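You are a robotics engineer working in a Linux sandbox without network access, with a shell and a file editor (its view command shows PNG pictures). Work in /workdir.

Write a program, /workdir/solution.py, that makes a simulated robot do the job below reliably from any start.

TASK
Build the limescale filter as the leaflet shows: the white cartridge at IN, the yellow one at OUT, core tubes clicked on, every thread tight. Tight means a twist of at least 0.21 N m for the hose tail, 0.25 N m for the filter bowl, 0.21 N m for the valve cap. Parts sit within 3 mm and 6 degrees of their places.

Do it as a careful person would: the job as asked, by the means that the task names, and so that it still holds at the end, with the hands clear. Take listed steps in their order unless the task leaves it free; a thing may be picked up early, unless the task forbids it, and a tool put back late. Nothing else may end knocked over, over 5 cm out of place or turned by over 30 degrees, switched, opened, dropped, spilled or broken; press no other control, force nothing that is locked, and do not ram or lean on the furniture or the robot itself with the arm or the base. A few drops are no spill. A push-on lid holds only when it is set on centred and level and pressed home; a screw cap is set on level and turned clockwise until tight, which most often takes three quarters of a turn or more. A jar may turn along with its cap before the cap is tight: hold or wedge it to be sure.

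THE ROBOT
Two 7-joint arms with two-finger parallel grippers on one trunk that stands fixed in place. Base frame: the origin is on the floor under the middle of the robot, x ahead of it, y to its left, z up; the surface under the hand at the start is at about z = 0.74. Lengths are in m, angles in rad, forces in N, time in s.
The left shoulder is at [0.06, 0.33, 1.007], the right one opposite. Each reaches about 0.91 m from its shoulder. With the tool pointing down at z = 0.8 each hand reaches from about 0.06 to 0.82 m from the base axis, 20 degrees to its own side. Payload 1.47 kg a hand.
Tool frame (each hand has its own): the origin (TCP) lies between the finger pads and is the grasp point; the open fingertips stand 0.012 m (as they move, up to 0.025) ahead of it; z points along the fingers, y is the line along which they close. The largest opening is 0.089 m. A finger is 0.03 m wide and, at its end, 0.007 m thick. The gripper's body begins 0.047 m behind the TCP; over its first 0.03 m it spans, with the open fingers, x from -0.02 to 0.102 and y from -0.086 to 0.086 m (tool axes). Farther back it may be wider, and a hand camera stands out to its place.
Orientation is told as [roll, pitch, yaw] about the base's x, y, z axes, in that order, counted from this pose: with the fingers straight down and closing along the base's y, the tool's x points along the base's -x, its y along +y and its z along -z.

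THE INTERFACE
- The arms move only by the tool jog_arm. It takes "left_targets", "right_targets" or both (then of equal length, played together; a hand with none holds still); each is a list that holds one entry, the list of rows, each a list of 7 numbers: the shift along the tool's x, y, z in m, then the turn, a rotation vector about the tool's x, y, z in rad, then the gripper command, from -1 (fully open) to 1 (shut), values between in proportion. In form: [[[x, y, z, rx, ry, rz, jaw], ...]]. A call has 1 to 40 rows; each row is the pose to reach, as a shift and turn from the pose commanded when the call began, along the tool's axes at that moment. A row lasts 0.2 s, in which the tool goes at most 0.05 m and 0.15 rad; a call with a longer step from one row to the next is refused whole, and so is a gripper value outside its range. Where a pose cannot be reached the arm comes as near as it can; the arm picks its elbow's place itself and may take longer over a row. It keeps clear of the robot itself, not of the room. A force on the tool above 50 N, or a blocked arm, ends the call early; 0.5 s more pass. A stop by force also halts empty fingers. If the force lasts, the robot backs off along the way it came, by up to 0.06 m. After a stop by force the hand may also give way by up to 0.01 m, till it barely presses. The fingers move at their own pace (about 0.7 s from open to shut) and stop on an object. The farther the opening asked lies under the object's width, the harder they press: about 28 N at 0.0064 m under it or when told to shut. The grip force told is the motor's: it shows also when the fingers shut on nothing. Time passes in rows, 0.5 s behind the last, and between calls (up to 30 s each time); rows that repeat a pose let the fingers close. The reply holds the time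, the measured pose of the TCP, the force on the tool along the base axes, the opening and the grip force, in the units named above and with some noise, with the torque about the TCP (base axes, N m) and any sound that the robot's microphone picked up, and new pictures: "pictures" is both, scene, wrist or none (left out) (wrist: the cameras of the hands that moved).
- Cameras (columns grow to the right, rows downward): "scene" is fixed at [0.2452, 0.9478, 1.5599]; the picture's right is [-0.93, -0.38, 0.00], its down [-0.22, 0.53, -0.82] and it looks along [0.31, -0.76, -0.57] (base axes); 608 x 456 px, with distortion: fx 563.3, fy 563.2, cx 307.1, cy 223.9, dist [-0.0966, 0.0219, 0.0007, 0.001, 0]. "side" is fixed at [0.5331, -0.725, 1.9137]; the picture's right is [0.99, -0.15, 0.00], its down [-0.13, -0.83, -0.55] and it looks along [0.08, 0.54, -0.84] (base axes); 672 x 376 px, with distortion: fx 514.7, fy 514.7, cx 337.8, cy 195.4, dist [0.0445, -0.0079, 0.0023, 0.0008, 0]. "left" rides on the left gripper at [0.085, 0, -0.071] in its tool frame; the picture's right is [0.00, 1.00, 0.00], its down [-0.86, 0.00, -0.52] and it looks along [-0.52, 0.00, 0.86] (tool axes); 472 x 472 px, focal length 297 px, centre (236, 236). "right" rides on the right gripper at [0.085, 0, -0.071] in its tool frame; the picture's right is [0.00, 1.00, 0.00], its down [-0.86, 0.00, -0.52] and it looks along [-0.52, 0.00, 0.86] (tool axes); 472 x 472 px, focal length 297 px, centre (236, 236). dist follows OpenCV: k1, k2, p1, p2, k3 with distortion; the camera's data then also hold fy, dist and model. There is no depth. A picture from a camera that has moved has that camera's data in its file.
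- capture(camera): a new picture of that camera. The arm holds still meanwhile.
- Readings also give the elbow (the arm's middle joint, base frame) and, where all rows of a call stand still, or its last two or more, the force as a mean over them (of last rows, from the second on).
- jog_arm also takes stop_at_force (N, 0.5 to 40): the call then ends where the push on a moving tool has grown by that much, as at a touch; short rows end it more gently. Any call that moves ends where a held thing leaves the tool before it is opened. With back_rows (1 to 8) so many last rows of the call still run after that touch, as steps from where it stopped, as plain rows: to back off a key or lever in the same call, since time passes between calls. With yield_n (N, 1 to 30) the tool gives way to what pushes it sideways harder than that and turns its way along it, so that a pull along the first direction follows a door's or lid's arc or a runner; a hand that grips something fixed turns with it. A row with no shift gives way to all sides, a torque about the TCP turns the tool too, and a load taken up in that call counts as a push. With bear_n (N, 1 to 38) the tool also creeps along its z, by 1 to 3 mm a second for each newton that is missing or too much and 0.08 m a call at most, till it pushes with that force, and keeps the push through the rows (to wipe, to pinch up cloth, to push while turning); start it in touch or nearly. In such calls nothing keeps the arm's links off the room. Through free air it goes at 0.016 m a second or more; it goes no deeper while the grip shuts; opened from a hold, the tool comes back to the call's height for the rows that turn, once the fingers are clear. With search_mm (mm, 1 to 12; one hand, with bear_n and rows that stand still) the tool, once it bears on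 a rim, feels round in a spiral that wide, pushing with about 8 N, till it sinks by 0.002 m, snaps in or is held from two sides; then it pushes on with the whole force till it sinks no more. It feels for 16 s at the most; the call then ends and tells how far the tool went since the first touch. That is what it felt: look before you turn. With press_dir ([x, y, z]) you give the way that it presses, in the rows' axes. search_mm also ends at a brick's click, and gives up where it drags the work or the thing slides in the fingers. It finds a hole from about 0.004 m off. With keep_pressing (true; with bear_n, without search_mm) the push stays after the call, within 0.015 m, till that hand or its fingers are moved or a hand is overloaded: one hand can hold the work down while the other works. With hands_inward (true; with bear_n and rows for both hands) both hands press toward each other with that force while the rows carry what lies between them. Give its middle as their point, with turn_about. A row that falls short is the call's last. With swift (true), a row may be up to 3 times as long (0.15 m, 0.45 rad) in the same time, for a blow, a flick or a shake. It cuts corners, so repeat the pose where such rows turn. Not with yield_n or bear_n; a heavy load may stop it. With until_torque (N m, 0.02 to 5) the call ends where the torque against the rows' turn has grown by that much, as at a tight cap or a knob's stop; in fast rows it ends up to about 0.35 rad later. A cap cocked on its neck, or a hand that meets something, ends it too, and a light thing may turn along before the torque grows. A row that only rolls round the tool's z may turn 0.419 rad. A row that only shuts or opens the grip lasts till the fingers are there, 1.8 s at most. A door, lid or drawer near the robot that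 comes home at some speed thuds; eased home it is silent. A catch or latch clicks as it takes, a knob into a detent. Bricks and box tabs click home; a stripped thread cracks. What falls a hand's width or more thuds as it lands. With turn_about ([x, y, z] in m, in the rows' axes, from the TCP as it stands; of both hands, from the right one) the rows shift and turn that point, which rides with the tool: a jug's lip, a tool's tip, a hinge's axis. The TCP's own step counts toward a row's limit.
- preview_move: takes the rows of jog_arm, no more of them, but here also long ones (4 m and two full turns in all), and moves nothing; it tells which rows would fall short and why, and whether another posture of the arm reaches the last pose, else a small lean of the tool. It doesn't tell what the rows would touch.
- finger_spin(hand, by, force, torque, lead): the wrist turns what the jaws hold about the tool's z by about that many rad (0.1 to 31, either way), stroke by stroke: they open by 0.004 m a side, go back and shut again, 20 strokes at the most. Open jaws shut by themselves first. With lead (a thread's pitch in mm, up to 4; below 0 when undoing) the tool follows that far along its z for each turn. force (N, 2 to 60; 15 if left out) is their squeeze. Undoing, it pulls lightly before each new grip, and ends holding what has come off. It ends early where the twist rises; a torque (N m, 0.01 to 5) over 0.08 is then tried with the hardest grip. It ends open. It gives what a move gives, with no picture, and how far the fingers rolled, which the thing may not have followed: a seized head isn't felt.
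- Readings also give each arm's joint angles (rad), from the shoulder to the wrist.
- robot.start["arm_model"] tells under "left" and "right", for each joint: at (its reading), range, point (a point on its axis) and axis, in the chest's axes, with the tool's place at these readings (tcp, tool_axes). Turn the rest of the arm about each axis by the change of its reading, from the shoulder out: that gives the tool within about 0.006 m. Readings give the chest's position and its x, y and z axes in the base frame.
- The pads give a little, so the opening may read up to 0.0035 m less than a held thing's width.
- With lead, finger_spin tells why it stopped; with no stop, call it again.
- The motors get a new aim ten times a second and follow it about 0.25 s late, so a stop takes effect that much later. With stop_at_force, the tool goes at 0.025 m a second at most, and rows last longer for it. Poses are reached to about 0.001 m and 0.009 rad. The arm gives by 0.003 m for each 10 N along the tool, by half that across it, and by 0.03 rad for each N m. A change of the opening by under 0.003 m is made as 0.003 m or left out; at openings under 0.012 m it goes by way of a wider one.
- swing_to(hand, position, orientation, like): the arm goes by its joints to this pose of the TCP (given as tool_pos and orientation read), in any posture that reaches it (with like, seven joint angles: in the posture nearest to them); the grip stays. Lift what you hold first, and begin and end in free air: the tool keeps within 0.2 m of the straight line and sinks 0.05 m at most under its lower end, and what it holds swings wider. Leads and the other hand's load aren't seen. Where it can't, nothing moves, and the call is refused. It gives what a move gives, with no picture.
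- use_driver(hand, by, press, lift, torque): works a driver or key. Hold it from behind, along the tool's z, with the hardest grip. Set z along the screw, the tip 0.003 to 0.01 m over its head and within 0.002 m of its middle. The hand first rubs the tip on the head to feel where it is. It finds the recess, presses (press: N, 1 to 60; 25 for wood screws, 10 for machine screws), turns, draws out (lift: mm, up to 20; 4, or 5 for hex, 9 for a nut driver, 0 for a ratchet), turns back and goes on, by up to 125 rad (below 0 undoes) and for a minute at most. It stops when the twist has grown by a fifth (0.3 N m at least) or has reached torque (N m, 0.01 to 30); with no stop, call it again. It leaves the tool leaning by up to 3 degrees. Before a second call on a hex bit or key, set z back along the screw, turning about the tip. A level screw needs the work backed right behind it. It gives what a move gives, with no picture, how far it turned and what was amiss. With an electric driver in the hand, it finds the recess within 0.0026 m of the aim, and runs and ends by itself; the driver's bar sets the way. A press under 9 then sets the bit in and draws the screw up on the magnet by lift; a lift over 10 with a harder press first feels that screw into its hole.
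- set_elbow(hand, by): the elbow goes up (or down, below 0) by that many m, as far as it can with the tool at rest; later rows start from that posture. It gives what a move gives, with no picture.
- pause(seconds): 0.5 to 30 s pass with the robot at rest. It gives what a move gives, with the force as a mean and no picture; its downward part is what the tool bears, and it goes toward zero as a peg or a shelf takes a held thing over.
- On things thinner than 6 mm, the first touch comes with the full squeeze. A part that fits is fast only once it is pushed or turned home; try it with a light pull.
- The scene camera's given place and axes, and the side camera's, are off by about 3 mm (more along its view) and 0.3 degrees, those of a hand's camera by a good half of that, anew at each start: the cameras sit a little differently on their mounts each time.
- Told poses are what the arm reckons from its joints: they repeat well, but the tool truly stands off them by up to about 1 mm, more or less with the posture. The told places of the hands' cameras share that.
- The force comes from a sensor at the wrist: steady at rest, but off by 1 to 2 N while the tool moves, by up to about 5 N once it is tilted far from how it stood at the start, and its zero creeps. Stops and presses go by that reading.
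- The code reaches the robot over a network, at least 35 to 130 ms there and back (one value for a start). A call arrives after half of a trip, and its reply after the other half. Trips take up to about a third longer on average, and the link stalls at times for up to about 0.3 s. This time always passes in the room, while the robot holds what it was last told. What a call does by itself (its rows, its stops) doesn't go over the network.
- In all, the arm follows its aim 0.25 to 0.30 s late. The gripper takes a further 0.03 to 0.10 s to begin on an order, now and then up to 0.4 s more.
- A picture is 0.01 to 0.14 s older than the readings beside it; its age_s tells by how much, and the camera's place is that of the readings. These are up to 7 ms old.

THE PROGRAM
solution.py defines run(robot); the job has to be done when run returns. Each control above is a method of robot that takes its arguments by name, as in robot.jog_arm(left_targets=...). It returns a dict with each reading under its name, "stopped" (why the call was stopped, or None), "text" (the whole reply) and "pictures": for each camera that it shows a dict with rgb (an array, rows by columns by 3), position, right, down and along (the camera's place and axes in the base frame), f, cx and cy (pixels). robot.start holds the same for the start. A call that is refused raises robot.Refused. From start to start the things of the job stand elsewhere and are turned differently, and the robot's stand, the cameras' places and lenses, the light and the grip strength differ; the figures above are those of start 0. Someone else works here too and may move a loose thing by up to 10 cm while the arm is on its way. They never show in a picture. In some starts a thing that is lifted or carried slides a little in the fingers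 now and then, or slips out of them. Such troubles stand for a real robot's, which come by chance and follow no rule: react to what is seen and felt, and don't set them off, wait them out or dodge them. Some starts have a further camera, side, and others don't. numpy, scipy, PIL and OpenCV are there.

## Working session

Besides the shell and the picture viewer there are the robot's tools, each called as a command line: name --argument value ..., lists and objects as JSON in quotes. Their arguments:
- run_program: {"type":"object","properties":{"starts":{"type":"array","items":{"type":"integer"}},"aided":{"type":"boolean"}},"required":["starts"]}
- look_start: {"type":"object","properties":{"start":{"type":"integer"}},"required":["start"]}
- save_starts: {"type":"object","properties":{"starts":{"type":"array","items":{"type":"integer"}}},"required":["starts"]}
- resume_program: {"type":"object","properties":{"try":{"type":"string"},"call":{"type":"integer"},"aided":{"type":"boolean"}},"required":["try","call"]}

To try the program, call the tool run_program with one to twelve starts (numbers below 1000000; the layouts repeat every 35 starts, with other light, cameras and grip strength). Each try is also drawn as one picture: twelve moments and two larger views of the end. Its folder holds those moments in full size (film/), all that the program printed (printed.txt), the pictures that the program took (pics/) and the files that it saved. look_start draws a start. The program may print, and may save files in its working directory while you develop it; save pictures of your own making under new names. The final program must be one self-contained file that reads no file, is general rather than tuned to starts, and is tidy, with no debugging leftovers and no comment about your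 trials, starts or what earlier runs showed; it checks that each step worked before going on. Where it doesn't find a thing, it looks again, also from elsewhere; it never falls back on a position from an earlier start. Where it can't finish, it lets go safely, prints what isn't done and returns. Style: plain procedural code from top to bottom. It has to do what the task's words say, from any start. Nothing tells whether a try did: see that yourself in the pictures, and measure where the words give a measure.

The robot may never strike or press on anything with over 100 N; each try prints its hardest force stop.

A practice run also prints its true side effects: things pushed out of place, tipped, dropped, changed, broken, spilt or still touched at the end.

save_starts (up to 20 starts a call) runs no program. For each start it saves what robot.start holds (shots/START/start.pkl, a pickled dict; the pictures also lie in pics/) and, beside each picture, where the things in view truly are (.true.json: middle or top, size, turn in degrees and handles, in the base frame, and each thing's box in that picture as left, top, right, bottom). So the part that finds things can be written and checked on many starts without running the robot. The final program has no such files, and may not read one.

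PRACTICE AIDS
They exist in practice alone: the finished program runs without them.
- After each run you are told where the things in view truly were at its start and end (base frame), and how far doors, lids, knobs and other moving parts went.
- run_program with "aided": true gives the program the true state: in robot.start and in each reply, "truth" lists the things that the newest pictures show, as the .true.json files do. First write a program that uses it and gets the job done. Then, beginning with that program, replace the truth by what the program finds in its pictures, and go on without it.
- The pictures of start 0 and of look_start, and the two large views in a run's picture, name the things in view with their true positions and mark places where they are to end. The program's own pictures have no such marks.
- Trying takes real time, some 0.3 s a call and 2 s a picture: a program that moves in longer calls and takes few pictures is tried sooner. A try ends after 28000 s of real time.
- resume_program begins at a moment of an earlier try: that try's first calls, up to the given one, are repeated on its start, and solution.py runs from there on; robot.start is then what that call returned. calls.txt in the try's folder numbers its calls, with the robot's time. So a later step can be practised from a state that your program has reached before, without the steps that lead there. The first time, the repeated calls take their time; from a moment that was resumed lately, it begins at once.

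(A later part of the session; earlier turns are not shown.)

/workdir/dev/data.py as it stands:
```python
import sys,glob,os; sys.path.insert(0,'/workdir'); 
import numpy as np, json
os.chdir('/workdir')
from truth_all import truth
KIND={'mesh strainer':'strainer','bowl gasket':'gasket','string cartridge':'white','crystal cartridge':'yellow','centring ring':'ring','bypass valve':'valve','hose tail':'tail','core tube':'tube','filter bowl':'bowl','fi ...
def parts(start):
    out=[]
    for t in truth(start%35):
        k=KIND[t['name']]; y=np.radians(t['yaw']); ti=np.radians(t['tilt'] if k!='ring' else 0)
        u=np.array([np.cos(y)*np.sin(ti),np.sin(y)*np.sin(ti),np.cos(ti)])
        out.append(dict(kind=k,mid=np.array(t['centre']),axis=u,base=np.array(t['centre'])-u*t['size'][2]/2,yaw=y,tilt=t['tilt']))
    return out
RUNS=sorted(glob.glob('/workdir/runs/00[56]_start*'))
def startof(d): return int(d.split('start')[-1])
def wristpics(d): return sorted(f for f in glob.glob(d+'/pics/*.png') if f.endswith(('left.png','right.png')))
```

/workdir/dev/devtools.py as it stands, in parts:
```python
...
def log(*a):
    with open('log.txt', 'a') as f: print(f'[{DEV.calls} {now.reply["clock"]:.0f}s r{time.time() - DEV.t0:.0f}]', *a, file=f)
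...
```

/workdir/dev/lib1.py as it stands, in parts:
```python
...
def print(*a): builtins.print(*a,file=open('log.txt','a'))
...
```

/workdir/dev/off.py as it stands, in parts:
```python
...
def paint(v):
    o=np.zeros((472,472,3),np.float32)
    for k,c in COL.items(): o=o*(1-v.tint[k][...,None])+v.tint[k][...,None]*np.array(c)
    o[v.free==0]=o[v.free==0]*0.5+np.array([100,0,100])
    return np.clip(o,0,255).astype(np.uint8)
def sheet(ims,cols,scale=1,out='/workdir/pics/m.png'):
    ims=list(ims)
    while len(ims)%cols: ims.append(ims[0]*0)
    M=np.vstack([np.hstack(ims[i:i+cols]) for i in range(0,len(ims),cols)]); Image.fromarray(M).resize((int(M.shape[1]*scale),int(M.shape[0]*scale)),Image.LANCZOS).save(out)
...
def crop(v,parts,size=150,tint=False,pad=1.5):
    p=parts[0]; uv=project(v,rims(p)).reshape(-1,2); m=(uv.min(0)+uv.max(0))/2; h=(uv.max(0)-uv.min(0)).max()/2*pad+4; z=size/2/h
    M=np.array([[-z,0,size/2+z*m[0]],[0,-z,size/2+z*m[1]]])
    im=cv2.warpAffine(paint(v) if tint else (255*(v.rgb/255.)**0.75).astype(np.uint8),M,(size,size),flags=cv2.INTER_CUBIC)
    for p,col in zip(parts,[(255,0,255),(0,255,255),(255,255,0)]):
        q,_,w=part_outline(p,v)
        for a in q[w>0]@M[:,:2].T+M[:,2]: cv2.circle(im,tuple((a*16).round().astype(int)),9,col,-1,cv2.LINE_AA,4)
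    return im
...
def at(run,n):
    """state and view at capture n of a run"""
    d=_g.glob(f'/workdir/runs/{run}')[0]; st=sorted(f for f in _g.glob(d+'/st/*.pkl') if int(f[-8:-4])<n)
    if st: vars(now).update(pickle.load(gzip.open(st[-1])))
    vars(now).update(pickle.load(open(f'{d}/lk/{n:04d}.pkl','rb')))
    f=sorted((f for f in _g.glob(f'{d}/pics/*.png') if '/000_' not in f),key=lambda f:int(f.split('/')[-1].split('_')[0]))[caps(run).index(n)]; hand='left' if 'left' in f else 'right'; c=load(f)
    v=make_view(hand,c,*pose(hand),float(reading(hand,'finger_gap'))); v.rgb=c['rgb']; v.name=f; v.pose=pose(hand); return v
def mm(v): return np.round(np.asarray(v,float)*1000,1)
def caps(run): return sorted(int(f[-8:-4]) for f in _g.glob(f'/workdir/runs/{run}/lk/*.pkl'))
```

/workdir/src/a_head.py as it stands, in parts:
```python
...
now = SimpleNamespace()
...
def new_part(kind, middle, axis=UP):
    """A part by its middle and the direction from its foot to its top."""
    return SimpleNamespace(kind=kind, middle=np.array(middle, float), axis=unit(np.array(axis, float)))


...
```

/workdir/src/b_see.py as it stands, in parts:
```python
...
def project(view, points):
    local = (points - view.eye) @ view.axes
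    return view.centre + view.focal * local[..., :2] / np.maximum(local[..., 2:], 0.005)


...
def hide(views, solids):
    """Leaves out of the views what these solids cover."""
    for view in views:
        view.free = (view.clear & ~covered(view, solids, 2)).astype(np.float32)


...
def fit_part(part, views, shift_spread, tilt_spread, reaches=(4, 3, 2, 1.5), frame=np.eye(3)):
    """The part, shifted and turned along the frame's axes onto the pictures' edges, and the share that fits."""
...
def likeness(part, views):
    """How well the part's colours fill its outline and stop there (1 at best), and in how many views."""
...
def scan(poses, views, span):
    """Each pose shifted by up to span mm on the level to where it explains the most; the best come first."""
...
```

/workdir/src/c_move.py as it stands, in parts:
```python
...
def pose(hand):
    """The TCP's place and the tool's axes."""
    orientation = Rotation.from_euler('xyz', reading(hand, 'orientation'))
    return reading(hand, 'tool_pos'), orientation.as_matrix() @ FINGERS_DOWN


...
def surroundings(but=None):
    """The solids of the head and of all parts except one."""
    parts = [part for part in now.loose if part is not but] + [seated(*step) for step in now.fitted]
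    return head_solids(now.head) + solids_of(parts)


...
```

```bash
cd /workdir && sed -n 290,560p src/f_job.py
```

```text
                raise Trouble(f'the {kind} does not go on at the {socket}')
            line_up(hand, socket, gate == gates[0])
            enter(hand, socket, gate, stop)
            misses += 1


def hook_on(hand, poses):
    """Hangs the held gasket round its neck."""
    follow({hand: between(pose(hand), poses[0])})
    nudge(hand, lambda: poses[0][0] - pose(hand)[0], 0.001)
    follow({hand: [step for start, goal in zip(poses, poses[1:]) for step in between(start, goal, 0.003, 0.04)]})
    log('   hooked', mm((poses[-1][0] - pose(hand)[0]) @ pose(hand)[1]), (reading(hand, 'contact_force') @ pose(hand)[1]).round(1))  #D


def set_on(hand, kind, socket):
    """Carries the held part over the socket, lowers it until it rests there and lets go."""
    axes, now.clicked = hover(hand, now.held[hand], socket), False
    if kind == 'gasket':
        line_up(hand, socket, True)
        hook_on(hand, descent(now.held[hand], socket, axes))
    else:
        lower_on(hand, kind, socket)
    if kind == 'tube':
        click_on(hand, socket)
    release(hand, grip_width(kind) + 0.01)
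    now.fitted.append((kind, socket))


def click_on(hand, socket):
    """Presses the tube onto its pin until it clicks; between tries the fingers let it right itself."""
    for force in 20, 26, 30:
        stay(hand, 8, bear_n=force)
        log('   press', force, extra(now.reply), mm(foot_height(hand) - BLOCK))  #D
        ease_off(hand)
        log('   eased', reading(hand, 'contact_force'))  #D
        if now.clicked:
            return
        release(hand, open_width('tube'))
        see_head(look(hand), socket)
        centre_on(hand, 'tube', socket, FITTING['tube'].stop)
        set_opening(hand, 0)
        now.held[hand] = straight_hold('tube')
    if not holds_fast(hand):
        raise Trouble('the tube does not click on')


def settle_gasket(hand, socket):
    """Makes sure that the gasket lies flat round its neck.

    If it does not, it is pressed with a finger on either side, and rubbed about if it lies on the rim.
    """
    opening = 2 * SOCKET[socket][2] + 0.0034
    tips, low = tip_length(opening), 0
    yaw, _ = yaw_and_lean(pose(hand)[1])
    for roll in np.array([0, 0, 1.4, 0.7]) * -SIDE[hand] * np.sign(reading(hand, 'joint angles')[6]):
        shift(hand, (0.822 + tips - pose(hand)[0][2]) * UP)
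        now.opening[hand] = opening
        follow({hand: between(pose(hand), (spot_of(socket, now.head) + (0.818 + tips) * UP, tool_axes(yaw + roll)))})
        view = look(hand)
        see_head(view, socket)
        if low == 3 or shows_seated(view, 'gasket', socket):
            return
        nudge(hand, lambda: spot_of(socket, now.head) + (0.818 + tips) * UP - pose(hand)[0], 0.0006)
        feel(hand, -0.037 * UP, 4)
        log('   gasket tips', mm(pose(hand)[0][2] - tips), reading(hand, 'finger_gap'), now.reply['stopped'] is not None)  #D
        low += pose(hand)[0][2] - tips < BLOCK + LENGTH['gasket'] + 0.0012
        if pose(hand)[0][2] - tips > BLOCK + 0.012:
            stay(hand, 2, bear_n=4, search_mm=3)
            log('   rubbed', mm(pose(hand)[0] - tips * UP - spot_of(socket, now.head)), reading(hand, 'contact_force'), extra(now.reply))  #D
    raise Trouble(f'the gasket does not go down the {socket}')


def idle_twist(hand):
    """What the torque about the upright reads with nothing to turn."""
    command('pause', seconds=1)
    return reading(hand, 'torque')[2]


def centre_on(hand, kind, socket, foot, roll=0):
    """Puts the open hand, rolled by that much, upright around a screwed part whose foot is at this height."""
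    point = spot_of(socket, now.head) + (foot + FITTING[kind].tips + tip_length(grip_width(kind))) * UP
    yaw = yaw_and_lean(pose(hand)[1])[0]
    follow({hand: between(pose(hand), (point, tool_axes(yaw + roll)), 0.01)})
    nudge(hand, lambda: point - pose(hand)[0], 0.0005)


def tighten(hand, kind):
    """Turns on in small steps, pressing so that the head stays put; tells whether the thread is tight.

    The fingers may slip round the corners of a nut, so that the twist comes and goes.
    """
    zero, felt, most = idle_twist(hand), 0.0, 0.0
    set_opening(hand, 0)
    stay(hand, 4, bear_n=10)
    trace = []  #D
    for _ in range(30):
        jog({hand: [[0, 0, 0, 0, 0, 0.04, 1]]})
        before, felt = felt, reading(hand, 'torque')[2] - zero
        most = max(most, (before + felt) / 2)
        trace.append('%.2f' % felt)  #D
        if most > 1.4 * THREAD[kind][1]:
            break
    log('   tighten', 'zero %.3f' % zero, *trace, reading(hand, 'contact_force'), 'z', mm(pose(hand)[0][2]))  #D
    ease_off(hand)
    log('   eased', reading(hand, 'contact_force'))  #D
    set_opening(hand, grip_width(kind) + 0.01)
    return most > 1.2 * THREAD[kind][1]


def spin(hand, kind, way):
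    """Spins the part down its thread (way 1) or up it (-1) until that ends; returns how far the fingers rolled."""
    rolled = 0.0
    while rolled < 28:
        answer = command('finger_spin', hand=hand, by=way * (30 - rolled), force=15 if way > 0 else 30,
                         torque=0.12 if way > 0 else 0.6, lead=way * THREAD[kind][0])
        log('   spin', extra(answer), 'z', mm(pose(hand)[0][2]), reading(hand, 'finger_gap'), reading(hand, 'joint angles')[6])  #D
        rolled += max(abs(answer['fingers rolled']), 0 if answer['stopped'] else 2)
        if answer['stopped']:
            break
    now.opening[hand] = grip_width(kind) + 0.01
    return rolled


def screw_on(hand, kind, socket):
    """Runs the thread down and tightens it; a part that jams early or never grips is taken off again."""
    fitting, rolled = FITTING[kind], 0.0
    centre_on(hand, kind, socket, fitting.stop)
    for _ in range(2):
        rolled += spin(hand, kind, 1)
        if not 12 < rolled < 28:
            break
        room = np.pi + SIDE[hand] * reading(hand, 'joint angles')[6]
        centre_on(hand, kind, socket, fitting.seat, max(1.8 - room, 0))
        if tighten(hand, kind):
            return
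    centre_on(hand, kind, socket, fitting.stop)
    spin(hand, kind, -1)
    set_opening(hand, 0)
    if holds_fast(hand):
        release(hand, grip_width(kind) + 0.01)
    else:
        now.held[hand] = straight_hold(kind)
        now.fitted.remove((kind, socket))
    raise Trouble(f'the {kind} at the {socket} does not come tight')


def fit(kind, socket):
    """One step of the leaflet, or what is left of it."""
    bring_head_near()
    if (kind, socket) in now.fitted:
        hand = max(SIDE, key=lambda hand: reach_to(hand, kind, socket, now.head))
        now.opening[hand] = open_width(kind)
        hover(hand, straight_hold(kind), socket)
        see_head(look(hand), socket)
    else:
        hand = fetch(kind, socket)
        set_on(hand, kind, socket)
    if kind == 'gasket':
        return settle_gasket(hand, socket)
    if kind in THREAD:
        screw_on(hand, kind, socket)
    top = max(FITTING[kind].seat + LENGTH[kind], SOCKET[socket][4])
    shift(hand, (top + 0.04 - pose(hand)[0][2]) * UP)
    view = look(hand)
    see_head(view, socket)
    if kind in THREAD or shows_seated(view, kind, socket):
        return
    if not any(shows_seated(view, kind, socket) for view in views_around(hand, spot_of(socket, now.head), 0.97)):
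        now.fitted.remove((kind, socket))
        forget(seated(kind, socket), f'is not to be seen at the {socket}')


# ---------------------------------------------------------------- the job


def clear_hands(thorough):
    """Lifts both hands clear, and sets down what one of them still holds."""
    for hand in SIDE:
        if now.held[hand] and abs(reading(hand, 'finger_gap') - grip_width(now.held[hand].kind)) > 0.005:
            now.lost_at, now.held[hand] = pose(hand)[0], None
        lift(hand, min(0.9, pose(hand)[0][2] + 0.08))
    for hand in SIDE:
        if thorough:
            straighten(hand)
    for hand in SIDE:
        if now.held[hand]:
            put_down(hand, list(SIDE))
            lose(now.loose[-1])


def persist(action, *arguments):
    """Does the action; after a trouble it clears up, looks again and starts the action anew."""
    tangled = False
    for attempt in range(8):
        try:
            if attempt:
                clear_hands(thorough=tangled or attempt > 1)
            if attempt and action is not survey:
                if not now.head_known:
                    survey()
                find_missing()
            log('=====', action.__name__, *arguments); dump()  #D
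            return action(*arguments)
        except Trouble as trouble:
            print(f'Trouble: {trouble}.')
            tangled = isinstance(trouble, ArmTrouble)
            log('TROUBLE', trouble); count_trouble()  #D
    raise Trouble('the same step went wrong again and again')


def set_down_anywhere(hand):
    """Lowers the held part just as it is held, in the middle of the widest bare stretch of the table."""
    room = ndimage.distance_transform_edt((now.bare > 0) & (height_map() < TABLE + 0.001))
    spot = CORNER + CELL * np.array(np.unravel_index(room.argmax(), GRID))
    lift(hand, 0.97)
    shift(hand, np.append(spot - pose(hand)[0][:2], 0))
    if feel(hand, (TABLE - pose(hand)[0][2]) * UP, 3):
        release(hand, open_width(now.held[hand].kind))


def let_go():
    """Leaves both hands empty and at their sides."""
    for attempt in range(4):
        try:
            for hand in SIDE:
                if attempt > 1 and now.held[hand]:
                    set_down_anywhere(hand)
            clear_hands(thorough=attempt > 0)
            for hand in SIDE:
                park(hand)
            return
        except Trouble as trouble:
            print(f'Trouble: {trouble}.')


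def run(robot):
    vars(now).update(
        robot=robot, reply=robot.start, opening=dict.fromkeys(SIDE, WIDEST), held=dict.fromkeys(SIDE),
        mount_error={hand: np.zeros(6) for hand in SIDE}, balance={hand: np.ones(3, np.float32) for hand in SIDE},
        floor=np.full(GRID, TABLE), clutter=np.full(GRID, 0.14), head=np.zeros(3), head_known=False,
        pulled=np.zeros(3), loose=[], fitted=[], done=[], phantoms=[], blocked=[], first_views=[], lost_at=None,
        last_put=None, sweeps=0, clicked=False)
    begin_dev()  #D
    try:
        persist(survey)
        if missing_kinds():
            persist(find_missing)
        persist(stand_bowls_up)
        for step in STEPS:
            if step in now.done: continue  #D
            persist(fit, *step)
            now.done.append(step)
    except Trouble as trouble:
        print(f'Stopped: {trouble}.')
    let_go()
    undone = [f'{kind} at the {socket}' for kind, socket in STEPS if (kind, socket) not in now.done]
    print(f'Not done: {", ".join(undone)}.' if undone else 'The filter is built.')
```

```bash
cd /workdir && cat dev/lg.sh; cat dev/off.py; cat dev/ed.py; cat dev/build.sh; grep -n -B6 -A8 'has been moved' runs/033_start347/log.txt | cut -c1-200 | head -150
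```

```text
# dev/lg.sh NNN pattern [width]
for d in /workdir/runs/$1_*; do echo "#### $d"; grep -E "$2" $d/log.txt | cut -c1-${3:-200}; done
import sys,time; sys.path.insert(0,'/workdir/dev')
from data import *; from vis0 import load; from PIL import Image
import glob as _g
SRC=''.join(l if not l.rstrip().endswith('#D') or 'now.candidates' in l or 'part.merit =' in l or 'now.ends' in l else '\n' for f in sorted(_g.glob('/workdir/src/*.py')) for l in open(f))
exec(compile(SRC,'sol','exec'))
CT=np.array([0.085,0,-0.071]); CA=np.array([[0,1,0],[-0.857,0,-0.515],[-0.515,0,0.857]]).T
def reset():
    now.mount_error={h:np.zeros(6) for h in SIDE}; now.balance={h:np.ones(3,np.float32) for h in SIDE}
def oview(f,gap=0.089):
    c=load(f); A=np.column_stack([c['right'],c['down'],c['along']]); R=A@CA.T
    v=make_view('left' if 'left' in f else 'right',c,c['position']-R@CT,R,gap); v.name=f; v.rgb=c['rgb']; return v
COL=dict(table=(0,70,0),mat=(50,50,50),grey=(130,130,130),white=(255,255,255),glass=(0,200,220),red=(255,0,0),warm=(255,170,0),green=(0,255,0),blue=(0,0,255))
def paint(v):
    o=np.zeros((472,472,3),np.float32)
    for k,c in COL.items(): o=o*(1-v.tint[k][...,None])+v.tint[k][...,None]*np.array(c)
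    o[v.free==0]=o[v.free==0]*0.5+np.array([100,0,100])
    return np.clip(o,0,255).astype(np.uint8)
def sheet(ims,cols,scale=1,out='/workdir/pics/m.png'):
    ims=list(ims)
    while len(ims)%cols: ims.append(ims[0]*0)
    M=np.vstack([np.hstack(ims[i:i+cols]) for i in range(0,len(ims),cols)]); Image.fromarray(M).resize((int(M.shape[1]*scale),int(M.shape[0]*scale)),Image.LANCZOS).save(out)
NM={'white':'white cartridge','yellow':'yellow cartridge'}
def crop(v,parts,size=150,tint=False,pad=1.5):
    p=parts[0]; uv=project(v,rims(p)).reshape(-1,2); m=(uv.min(0)+uv.max(0))/2; h=(uv.max(0)-uv.min(0)).max()/2*pad+4; z=size/2/h
    M=np.array([[-z,0,size/2+z*m[0]],[0,-z,size/2+z*m[1]]])
    im=cv2.warpAffine(paint(v) if tint else (255*(v.rgb/255.)**0.75).astype(np.uint8),M,(size,size),flags=cv2.INTER_CUBIC)
    for p,col in zip(parts,[(255,0,255),(0,255,255),(255,255,0)]):
        q,_,w=part_outline(p,v)
        for a in q[w>0]@M[:,:2].T+M[:,2]: cv2.circle(im,tuple((a*16).round().astype(int)),9,col,-1,cv2.LINE_AA,4)
    return im
def best_views(p,V,n):
    W=[v for v in V if likeness(p,[v])[1]>0.5]; W.sort(key=lambda v:np.linalg.norm(v.eye-p.middle)); return (W+V)[:n]
def setup(s):
    d=[d for d in RUNS if startof(d)==s][0]; reset(); V=[oview(f) for f in wristpics(d)]; S=V[:10]
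    head=search_head(S)
    for h in SIDE: now.head,_=fit_mount(head,[v for v in V if v.hand==h])
    now.candidates=[]; map_ground(S,[]); hide(V,head_solids(now.head))
    return V,S,[new_part(NM.get(t['kind'],t['kind']),t['mid'],t['axis']) for t in parts(s) if t['kind']!='head']
import pickle,gzip
def at(run,n):
    """state and view at capture n of a run"""
    d=_g.glob(f'/workdir/runs/{run}')[0]; st=sorted(f for f in _g.glob(d+'/st/*.pkl') if int(f[-8:-4])<n)
    if st: vars(now).update(pickle.load(gzip.open(st[-1])))
    vars(now).update(pickle.load(open(f'{d}/lk/{n:04d}.pkl','rb')))
    f=sorted((f for f in _g.glob(f'{d}/pics/*.png') if '/000_' not in f),key=lambda f:int(f.split('/')[-1].split('_')[0]))[caps(run).index(n)]; hand='left' if 'left' in f else 'right'; c=load(f)
    v=make_view(hand,c,*pose(hand),float(reading(hand,'finger_gap'))); v.rgb=c['rgb']; v.name=f; v.pose=pose(hand); return v
def mm(v): return np.round(np.asarray(v,float)*1000,1)
def caps(run): return sorted(int(f[-8:-4]) for f in _g.glob(f'/workdir/runs/{run}/lk/*.pkl'))
import os; os.chdir('/workdir')
A,B,C,D,E,F=['src/'+f for f in ('a_head.py','b_see.py','c_move.py','d_plan.py','e_look.py','f_job.py')]
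def sub(f,a,b):
    s=open(f).read(); assert s.count(a)==1,(f,s.count(a),a); open(f,'w').write(s.replace(a,b))
def put(f,name,text):
    """replace the top-level function `name`"""
    import re
    s=open(f).read(); m=re.search(r'^def '+name+r'\(.*?(?=\n\n\n|\Z)',s,re.S|re.M); assert m,name
    tail='\n' if m.end()==len(s) else ''
    open(f,'w').write(s[:m.start()]+text.strip('\n')+tail+s[m.end():])
# dev/build.sh [final]
cd /workdir
if [ "$1" = final ]; then cat src/*.py | grep -v '#D$' > solution.py
else cat src/*.py dev/devtools.py | sed "s|^OPT = json.load.*|OPT = json.loads('$(cat dev/options.json)')|" > solution.py; fi
python3 -c "import ast;ast.parse(open('/workdir/solution.py').read())" && wc -l solution.py
true
141-[360 815s r1913]    eased [1.8 1.6 0.7]
142-[363 817s r1919]    head 0.7 [-0.1  0.3  0. ] [ 0.4 -0.3  0. ] yaw 1.6381
143-[363 817s r1919]    seated tube [ 0.2 -0.   0.2] 0.89 [0.77 1.  ]
144-[363 817s r1919] ===== fit tube OUT neck
145-[365 822s r1925] grip tub(555.5,197.8,784.4 m1.17) left merit 2.60 [555.5 197.8 816.9] [-3.11  0.   -0.  ] [ 0.   0.  32.5] [-0. -0. -1.]
146-[367 826s r1931]    near ring -0.06 0.77
147:[367 826s r1931] TROUBLE the ring has been moved
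148-[376 836s r1949] found rin(472.9,281.3,751.7 t13 y175 m1.10) missing []
149-[376 836s r1949] ===== fit tube OUT neck
150-[377 836s r1950] grip tub(555.5,197.8,784.4 m1.17) left merit 2.60 [555.5 197.8 816.9] [-3.11  0.   -0.  ] [ 0.   0.  32.5] [-0. -0. -1.]
151-[380 844s r1961]    near ring -0.05 0.7
152:[380 844s r1961] TROUBLE the ring has been moved
153-[382 849s r1968]    swing left [ 0.18  0.14  0.09  1.87 -0.01  1.14  0.3 ] [ 0.19  0.25  0.08  1.61 -0.02  1.28 -2.13] 
154-[383 851s r1969]    swing right [ 0.05  0.27 -0.47  1.62  0.13  1.28 -2.22] [-0.35  0.25  0.    1.61 -0.    1.28 -2.13] 
155-[392 861s r1987] found rin(473.3,281.3,751.5 t14 y176 m1.10) missing []
156-[392 861s r1987] ===== fit tube OUT neck
157-[393 861s r1988] grip tub(555.5,197.8,784.4 m1.17) left merit 2.60 [555.5 197.8 816.9] [-3.11  0.   -0.  ] [ 0.   0.  32.5] [-0. -0. -1.]
158-[395 863s r1991]    near ring -0.05 0.71
159:[395 863s r1991] TROUBLE the ring has been moved
160-[397 869s r1997]    swing left [-0.02  0.15  0.3   1.86 -0.05  1.14  0.32] [ 0.2   0.25  0.07  1.61 -0.02  1.28 -2.13] 
161-[398 870s r1998]    swing right [-0.35  0.25  0.    1.61 -0.    1.28 -2.14] [-0.35  0.25  0.    1.61 -0.    1.28 -2.14] 
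162-[407 880s r2014] found rin(473.1,281.4,751.3 t13 y179 m1.11) missing []
163-[407 880s r2014] ===== fit tube OUT neck
164-[408 880s r2015] grip tub(555.5,197.8,784.4 m1.17) left merit 2.60 [555.5 197.8 816.9] [-3.11  0.   -0.  ] [ 0.   0.  32.5] [-0. -0. -1.]
165-[410 882s r2018]    near ring -0.07 0.74
166:[410 882s r2018] TROUBLE the ring has been moved
167-[412 888s r2025]    swing left [-0.02  0.14  0.29  1.86 -0.04  1.14  0.33] [ 0.22  0.25  0.05  1.61 -0.01  1.28 -2.13] 
168-[413 888s r2027]    swing right [-0.35  0.25  0.    1.61 -0.    1.28 -2.14] [-0.35  0.25  0.    1.61 -0.    1.28 -2.14] 
169-[422 898s r2043] found rin(473.0,281.6,750.9 t13 y180 m1.15) missing []
170-[422 898s r2043] ===== fit tube OUT neck
171-[423 898s r2044] grip tub(555.5,197.8,784.4 m1.17) left merit 2.60 [555.5 197.8 816.9] [-3.11  0.   -0.  ] [ 0.   0.  32.5] [-0. -0. -1.]
172-[425 901s r2047]    near ring -0.05 0.72
173:[425 901s r2047] TROUBLE the ring has been moved
174-[427 906s r2055]    swing left [-0.    0.14  0.28  1.86 -0.04  1.14  0.32] [ 0.17  0.25  0.1   1.61 -0.02  1.28 -2.12] 
175-[428 907s r2056]    swing right [-0.35  0.25  0.    1.61 -0.    1.28 -2.14] [-0.35  0.25  0.    1.61 -0.    1.28 -2.14] 
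176-[437 917s r2073] found rin(473.0,281.5,751.4 t14 y-175 m1.11) missing []
177-[437 917s r2073] ===== fit tube OUT neck
178-[438 917s r2074] grip tub(555.5,197.8,784.4 m1.17) left merit 2.60 [555.5 197.8 816.9] [-3.11  0.   -0.  ] [ 0.   0.  32.5] [-0. -0. -1.]
179-[440 920s r2078]    near ring -0.07 0.74
180:[440 920s r2078] TROUBLE the ring has been moved
181-[443 926s r2085]    swing left [-0.04  0.15  0.32  1.86 -0.05  1.14  0.33] [ 0.18  0.25  0.09  1.61 -0.02  1.27 -2.13] 
182-[444 927s r2086]    swing right [-0.35  0.25  0.    1.61 -0.    1.28 -2.14] [-0.35  0.25  0.    1.61 -0.    1.28 -2.14] 
183-[453 937s r2103] found rin(473.1,281.6,751.6 t14 y-178 m1.10) missing []
184-[453 937s r2103] ===== fit tube OUT neck
185-[454 937s r2104] grip tub(555.5,197.8,784.4 m1.17) left merit 2.60 [555.5 197.8 816.9] [-3.11  0.   -0.  ] [ 0.   0.  32.5] [-0. -0. -1.]
186-[456 940s r2109]    near ring -0.07 0.71
187:[456 940s r2109] TROUBLE the ring has been moved
188-[458 946s r2115]    swing left [-0.03  0.15  0.31  1.86 -0.05  1.14  0.33] [ 0.16  0.26  0.11  1.61 -0.03  1.28 -2.12] 
189-[459 947s r2116]    swing right [-0.35  0.25  0.    1.61 -0.    1.28 -2.14] [-0.35  0.25  0.    1.61 -0.    1.28 -2.14] 
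190-[468 957s r2132] found rin(473.0,281.4,750.9 t14 y174 m1.12) missing []
191-[468 957s r2132] ===== fit tube OUT neck
192-[469 957s r2133] grip tub(555.5,197.8,784.4 m1.17) left merit 2.60 [555.5 197.8 816.9] [-3.11  0.   -0.  ] [ 0.   0.  32.5] [-0. -0. -1.]
193-[471 961s r2137]    near ring -0.06 0.7
194-[471 961s r2138]    again tub(555.5,197.8,784.4 m1.17) -> tub(555.8,198.0,784.4) 1.13
195-[474 968s r2149]    closed 0.0141 [-0.3  0.2 -0.2]
```

```bash
cd /workdir && cat dev/devtools.py
```

```text
# ================================================================ dev only
import os, pickle, json, time, traceback
from PIL import Image
DEV = SimpleNamespace(calls=0, troubles=0, n=0, truth=[], t0=time.time())
def mm(v): return np.round(np.asarray(v, float) * 1000, 1)
def log(*a):
    with open('log.txt', 'a') as f: print(f'[{DEV.calls} {now.reply["clock"]:.0f}s r{time.time() - DEV.t0:.0f}]', *a, file=f)
def extra(r):
    return ' | '.join(l for l in r['text'].split('\n') if not l.startswith(('clock', 'left_', 'right_', 'chest', 'truth', 'left joints allow', 'right joints allow')))[:260]
def describe(p):
    t = np.degrees(tilt_of(p.axis))
    return f"{p.kind[:3]}({p.middle[0]*1000:.1f},{p.middle[1]*1000:.1f},{p.middle[2]*1000:.1f}" + (f" t{t:.0f} y{np.degrees(np.arctan2(p.axis[1], p.axis[0])):.0f}" if t > 2 else '') + (f" m{p.merit:.2f}" if hasattr(p, 'merit') else '') + ')'
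def overlay(view, parts, head=None):
    os.makedirs('ov', exist_ok=True); z = 2
    im = cv2.resize((255 * (np.clip(view.image, 0, 255) / 255) ** 0.8).astype(np.uint8), None, fx=z, fy=z, interpolation=cv2.INTER_CUBIC)
    sets = [part_outline(p, view) for p in parts] + ([head_outline(head, view)] if head is not None else [])
    for (q, _, w), col in zip(sets[::-1], [(255, 0, 255), (0, 255, 255), (255, 255, 0)]):
        for a in q[(w > 0) & is_free(view, q)]: cv2.circle(im, tuple(((a + 0.25) * z * 16).round().astype(int)), 14, col, -1, cv2.LINE_AA, 4)
    DEV.n += 1; Image.fromarray(im[::-1, ::-1]).save(f'ov/{DEV.calls:04d}_{DEV.n % 10}.jpg', quality=88)
def state():
    s = {k: v for k, v in vars(now).items() if k not in ('robot', 'candidates', 'ends', 'first_views')}
    s['reply'] = {k: v for k, v in now.reply.items() if k != 'pictures'}
    return s
def dump():
    os.makedirs('st', exist_ok=True); import gzip
    pickle.dump(state(), gzip.open(f'st/{DEV.calls:04d}.pkl', 'wb', 1))
class Stop(BaseException): pass
def count_trouble():
    DEV.troubles += 1
    if DEV.troubles >= OPT.get('troubles', 99): raise Stop()
class Counted:
    def __init__(s, robot): s.r = robot; s.Refused = robot.Refused; s.start = robot.start
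    def __getattr__(s, name):
        def call(**kw):
            if name == 'capture':
                os.makedirs('lk', exist_ok=True)
                pickle.dump({k: v for k, v in state().items() if k not in ('floor', 'clutter', 'bare', 'area', 'inland')}, open(f'lk/{DEV.calls + 1:04d}.pkl', 'wb'))
            DEV.calls += 1
            try: r = getattr(s.r, name)(**kw)
            except s.Refused as e:
                DEV.calls -= 1; log('REFUSED', name, e); raise
            tr = r.get('truth') or []
            DEV.truth += [t for t in (tr.get('things', []) if isinstance(tr, dict) else tr) if isinstance(t, dict)]
            if name == 'preview_move':
                if 'fall short' in r['text']: log('   preview', r['text'][:200])
            elif 'heard' in r.get('text', '') or (r.get('stopped') and 'as much as was asked' not in r['stopped'] and name == 'jog_arm'): log('   NOTE', extra(r))
            if r.get('clock', 0) > OPT.get('until', 1e9) or time.time() - DEV.t0 > OPT.get('real', 1e9): raise Stop()
            return r
        return call
OPT = json.load(open('/workdir/dev/options.json'))
def opt(name, default=None):
    return OPT.get('by', {}).get(os.getcwd().split('start')[-1], {}).get(name, OPT.get(name, default))
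def begin_dev():
    now.robot = Counted(now.robot); start = os.getcwd().split('start')[-1]
    if now.reply['clock'] > 0:
        import gzip
        s = pickle.load(gzip.open(opt('state'))); DEV.calls = int(opt('state').split('/')[-1][:4]); s.pop('reply'); vars(now).update(s); DEV.resumed = 1
    if 'steps' in OPT: DEV.last = OPT['steps']
_run, _fit, _screw = run, fit, screw_on
def screw_on(hand, kind, socket):
    if kind not in opt('nothreads', []): _screw(hand, kind, socket)
def fit(kind, socket):
    if len(now.done) >= opt('steps', 99): raise Stop()
    if kind not in opt('only', [kind]): return
    return _fit(kind, socket)
_stand, _set_on = stand_bowls_up, set_on
NAMES = {'strainer': 'mesh strainer', 'gasket': 'bowl gasket', 'white cartridge': 'string cartridge', 'yellow cartridge': 'crystal cartridge', 'ring': 'centring ring', 'valve': 'bypass valve', 'tail': 'hose tail', 'tube': 'core tube', 'bowl': 'filter bowl', 'cap': 'valve cap'}
def drop_test():
    start = int(os.getcwd().split('start')[-1]); rng = np.random.default_rng(start); kinds = list(SHAPE); done = 0
    for i in range(10):
        if done >= opt('drops'): break
        kind = opt('kinds', kinds)[(start * 3 + i) % len(opt('kinds', kinds))]
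        parts = [p for p in now.loose if p.kind == kind and not hasattr(p, 'skip') and (upright(p) or kind in ('tail', 'cap'))]
        if not parts: continue
        part = parts[rng.integers(len(parts))]; sockets = [s for k, s in STEPS if k == kind]; socket = sockets[rng.integers(len(sockets))]
        users = hands_for(kind, socket, now.head) or [nearest_hand(spot_of(socket, now.head))]
        try:
            hand = upright(part) and take(part, users, True) or take(part, users, False)
            if not hand: continue
            held = now.held[hand]; spot = spot_of(socket, now.head); axes = pose(hand)[1]
            axes = wound(hand, spot, winding(hand, pose(hand)[0], yaw_and_lean(axes)[0]))[1]
            goal = descent(straight_hold(kind), socket, axes)[0]; path = way(hand, pose(hand), goal)
            far = np.array([np.linalg.norm((p - goal[0])[:2]) for p, _ in path]); limit = rng.uniform(0.005, 0.10) if rng.random() < opt('near', 0.7) else rng.uniform(0.05, far[0])
            cut = int(np.argmax(far < limit)); path = path[:min(cut + 2, len(path))]
            if len(path) > 22: follow({hand: path[:-10]}); path = path[-10:]
            rows = rows_for(hand, path)
            rows.append(list(rows[-1]))
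            for row in rows[-1 - int(rng.random() < 0.3):]: row[6] = max(-1.0, 1 - 2 * (grip_width(kind) + 0.012) / WIDEST)
            now.held[hand] = None; now.opening[hand] = grip_width(kind) + 0.012; jog({hand: rows}); stay(hand, 3); done += 1
            now.lost_at = pose(hand)[0]; log('DROP', kind, 'from', mm(pose(hand)[0]), 'socket', socket, 'off', round(limit * 1000)); clear_hands(False); DEV.truth = []; dump()
            others = [p for p in now.loose]; find_missing()
            seen = [t for t in DEV.truth if t['name'] == NAMES[kind]]
            seen = [t for t in seen if not any(np.linalg.norm(np.array(t['centre']) - p.middle) < 0.012 for p in others if p.kind == kind)]
            got = [p for p in now.loose if p.kind == kind and not any(p is q for q in others)]
            t = seen[-1] if seen else None
            if t: c = np.array(t['centre']); local = (c - [*now.head[:2], 0]) @ turn(now.head[2] * UP)
            log('RESULT', kind, 'true', (mm(c), 'on head', mm(local), {k: v for k, v in t.items() if 'tilt' in k or 'turn' in k or 'yaw' in k or 'lean' in k}) if t else None, 'got', [describe(p) for p in got], 'err', mm(np.linalg.norm(got[0].middle - c)) if got and t else None)
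            if not got:
                p = new_part(kind, c if t else [0.21, 0, 0.75]); p.skip = True; now.loose.append(p)
            elif opt('regrip') == 2:
                part = got[0]
                for k in range(5):
                    if upright(part) or (kind in EITHER_WAY_UP and tilt_of(-part.axis) < 0.06): break
                    try:
                        move_to_table(part, list(SIDE))
                    except Trouble as trouble:
                        log('TROUBLE', trouble); clear_hands(isinstance(trouble, ArmTrouble)); find_missing()
                    new = [p for p in now.loose if p.kind == kind and not any(p is q for q in others)]
                    if not new: break
                    part = min(new, key=upright)
                log('STOOD', kind, k, describe(part))
            elif opt('regrip') and np.abs(((got[0].middle - [*now.head[:2], 0]) @ turn(now.head[2] * UP))[:2] / [0.17, 0.085]).max() < 1:
                move_to_table(got[0], list(SIDE)); log('REGRIPPED', kind)
        except Trouble as trouble:
            log('TROUBLE', trouble)
            try: clear_hands(False); find_missing()
            except Trouble as trouble: log('TROUBLE', trouble)
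    raise Stop()
def stand_bowls_up():
    if 'bowl' in opt('only', ['bowl']): _stand()
    if opt('drops'): drop_test()
def set_on(hand, kind, socket):
    if kind == 'gasket' and opt('miss'):
        a = np.random.uniform(0, 6.3); d = opt('miss') * np.array([np.cos(a), np.sin(a), 0]); log('MISS', mm(d)); now.held[hand].middle += d
    _set_on(hand, kind, socket)
_survey = survey
def survey():
    if not now.head_known or not vars(DEV).pop('resumed', 0): _survey()
_stay = stay
def stay(hand, rows, **options):
    if opt('weak') and options.get('bear_n') == 20: options['bear_n'] = 3
    return _stay(hand, rows, **options)
def run(robot):
    try: _run(robot)
    except Stop: log('STOPPED by dev limit')
    except Exception: log(traceback.format_exc()); raise
    log('END real %.0f' % (time.time() - DEV.t0))
```

```bash
cd /workdir/dev && cat > t60.py <<'E'
from off import *
import re
ims=[]
for run in ['033_start347','033_start338']:
    L=open(f'/workdir/runs/{run}/log.txt').read()
    ns=[int(m) for m in re.findall(r'\[(\d+) .*TROUBLE the ring has been moved',L)][:2]
    for n in ns:
        v=at(run,n); rings=[p for p in now.loose if p.kind=='ring']
        p=min(rings,key=lambda p:np.linalg.norm(p.middle-v.eye))
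        hide([v],surroundings(p))
        print(run,n,mm(p.middle),likeness(p,[v]),project(v,p.middle))
        ims+= [np.ascontiguousarray(v.rgb[::-1,::-1]).astype(np.uint8),paint(v)[::-1,::-1],crop(v,[p],472,pad=2.5)]
sheet(ims,3,0.8)
E
python3 t60.py
```

```text
033_start347 367 [475.7 280.8 751.3] (0.007669183891266584, 0.9975789189338684) [138.96928394 267.72664775]
033_start347 380 [472.9 281.3 751.7] (-0.02497647888958454, 0.9851091504096985) [140.31445207 271.2281606 ]
033_start338 403 [525.9 432.1 751.6] (-0.1825040578842163, 0.8486230373382568) [247.1920352  301.23856117]
```

View /workdir/pics/m.png

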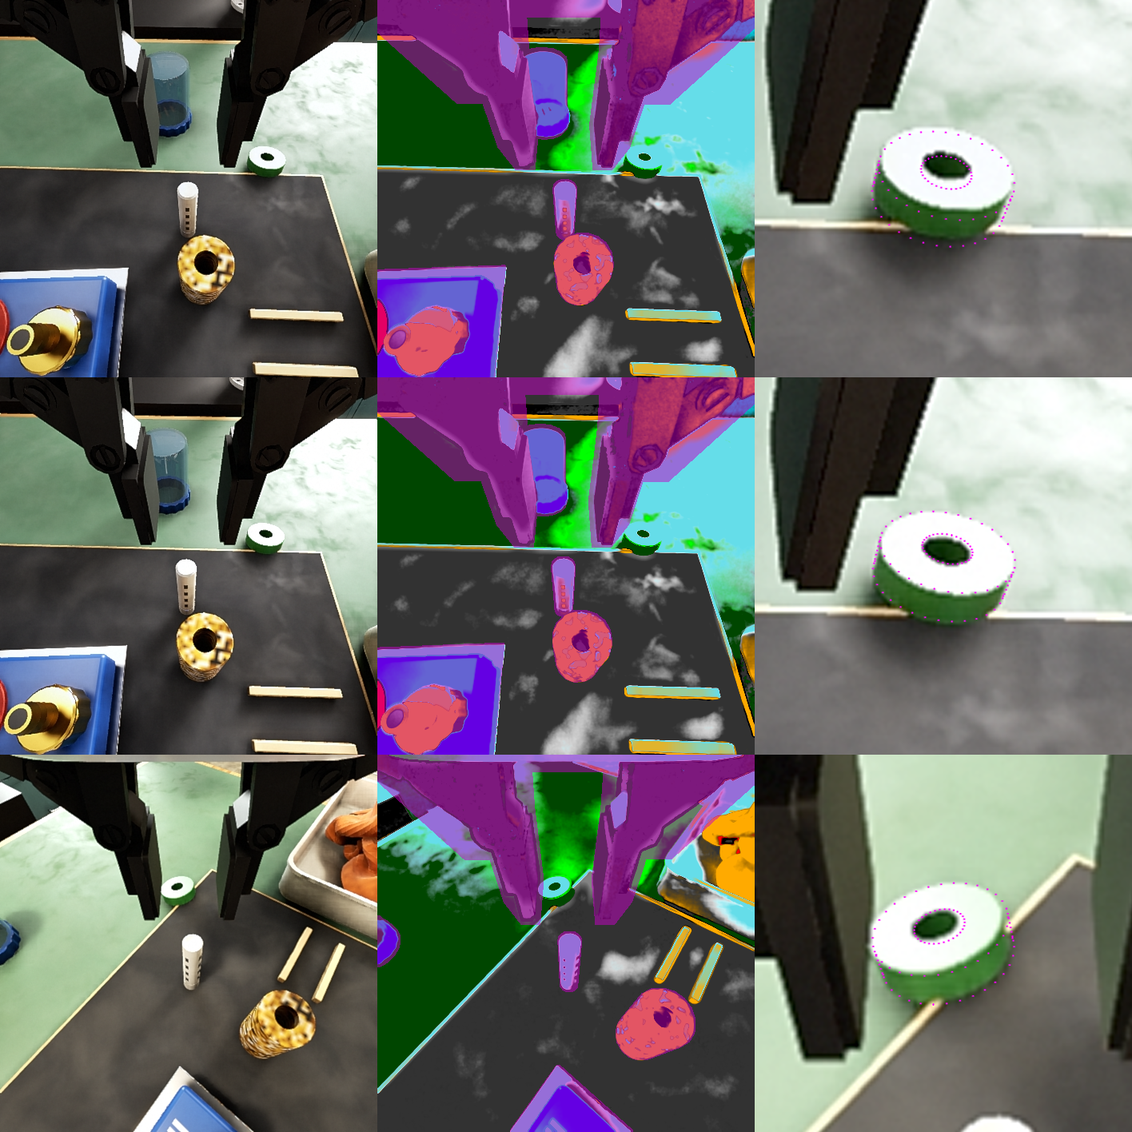

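```bash
cd /workdir/dev && cat t52.py | head -40; cat > t61.py <<'E'
from off import *
import re,sys
rng=np.random.default_rng(0)
rows=[]
runs=sorted(d.split('/')[-1] for d in _g.glob('/workdir/runs/03[123]_*'))
from multiprocessing import Pool
def one(run):
    out=[]
    try: L=open(f'/workdir/runs/{run}/log.txt').read()
    except: return out
    ns=sorted(set(int(m) for m in re.findall(r'\[(\d+) [^\]]*\]    near ',L)))
    C=caps(run)
    for n in ns:
        if n not in C: continue
        try: v=at(run,n)
        except Exception as e: continue
        for p in now.loose:
            if np.linalg.norm((p.middle-v.pose[0])[:2])>0.14: continue
            hide([v],surroundings(p))
            value,share=likeness(scan([p],[v],6)[0],[v])
            if share>0.7 and value<0.35:
                e=fit_part(p,[v],[0.002,0.002,0.001],[0.05]*3)[1]
                out.append((run,n,p.kind,'real',round(value,2),round(e,2)))
            # displaced
            for k in range(2):
                a=rng.uniform(0,6.3); q=new_part(p.kind,p.middle+0.055*np.array([np.cos(a),np.sin(a),0]),p.axis)
                hide([v],surroundings(p))
                value,share=likeness(scan([q],[v],6)[0],[v])
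                if share>0.7: out.append((run,n,p.kind,'fake',round(value,2),round(fit_part(q,[v],[0.002,0.002,0.001],[0.05]*3)[1],2)))
    return out
with Pool(8) as P: R=sum(P.map(one,runs),[])
for r in R:
    if r[3]=='real': print(r)
F=np.array([r[4:] for r in R if r[3]=='fake']); print(len(F),'fake value pct',np.percentile(F[:,0],[50,90,99]),'edge pct',np.percentile(F[:,1],[50,90,95,99]))
E
timeout 500 python3 t61.py
```

```text
from off import *
import sys, glob as _g, re
for d in sorted(_g.glob('/workdir/runs/03[012]_*'))[int(sys.argv[1])::2]:
    L=open(d+'/log.txt').read(); out=[]; worst=(99,None)
    for m in re.finditer(r'\[(\d+) .*===== fit (.*) (IN|OUT|valve) (port|neck)',L):
        n,kind,socket=int(m.group(1)),m.group(2),m.group(3)+' '+m.group(4)
        vars(now).update(pickle.load(gzip.open(f'{d}/st/{n:04d}.pkl')))
        if (kind,socket) in now.fitted: continue
        users=hands_for(kind,socket,now.head)
        if not users:
            out.append(f'[pull {len(head_grips())}]'); continue
        side = np.sign(spot_of(socket, now.head)[1] - now.head[1])
        parts=[p for p in now.loose if p.kind==kind]
        if not parts: continue
        part=max(parts,key=lambda p:side*p.middle[1])
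        G=grips(part,users,True) if upright(part) else []
        if not G:
            G2=(grips(part,list(SIDE),True) if upright(part) else []) or grips(part,list(SIDE),False)
            if not G2: out.append(f'NOGRIP {kind} {n}')
        now.loose=[p for p in now.loose if p is not part]
        maps,gap=clearance_maps(),grip_width(kind)+0.01; held=straight_hold(kind)
        for hand in ([G[0][1]] if G else users):
            M=[]
            for yaw in np.arange(32)*np.pi/16:
                first,*_,last=descent(held,socket,tool_axes(yaw))
                M.append(min(ease_of(hand,first[0],first[1],gap,maps,0.007),ease_of(hand,last[0]+(0.006 if kind=='gasket' else 0.001)*UP,last[1],gap,maps,0)))
            c=int(np.isfinite(M).sum())
            if c<6: out.append(f'{kind}@{socket} {hand} {c} {max(M):.1f}')
    print(d[-12:],int(d.split('start')[-1])%35,out,flush=True)Traceback (most recent call last):
  File "/workdir/dev/t61.py", line 5, in <module>
    runs=sorted(d.split('/')[-1] for d in _g.glob('/workdir/runs/03[123]_*'))
                                          ^^
NameError: name '_g' is not defined
```

```bash
cd /workdir/dev && nproc && sed -i 's/^import re,sys/import re,sys, glob as _g/' t61.py && timeout 550 python3 t61.py
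```

```text
2
('031_start250', 459, 'ring', 'real', 0.12, 0.75)
('031_start279', 171, 'tube', 'real', 0.11, 0.74)
('031_start279', 184, 'tube', 'real', 0.12, 0.78)
('031_start279', 200, 'tube', 'real', 0.13, 0.7)
('032_start286', 277, 'ring', 'real', 0.2, 0.91)
('032_start296', 217, 'tube', 'real', 0.3, 0.72)
('032_start309', 264, 'tail', 'real', 0.0, 0.01)
('032_start309', 264, 'tail', 'real', 0.0, 0.0)
('033_start317', 118, 'tube', 'real', 0.3, 0.93)
('033_start322', 84, 'strainer', 'real', 0.17, 0.66)
('033_start325', 252, 'strainer', 'real', 0.31, 0.74)
('033_start325', 299, 'gasket', 'real', 0.28, 0.84)
('033_start326', 193, 'strainer', 'real', 0.35, 0.76)
('033_start338', 403, 'ring', 'real', -0.1, 0.79)
('033_start347', 367, 'ring', 'real', -0.06, 0.9)
('033_start347', 380, 'ring', 'real', -0.05, 0.89)
('033_start347', 395, 'ring', 'real', -0.05, 0.85)
('033_start347', 410, 'ring', 'real', -0.07, 0.9)
('033_start347', 425, 'ring', 'real', -0.05, 0.86)
('033_start347', 440, 'ring', 'real', -0.07, 0.84)
('033_start347', 456, 'ring', 'real', -0.07, 0.92)
49 fake value pct [0.     0.072  0.1108] edge pct [0.04   0.152  0.17   0.2552]
```

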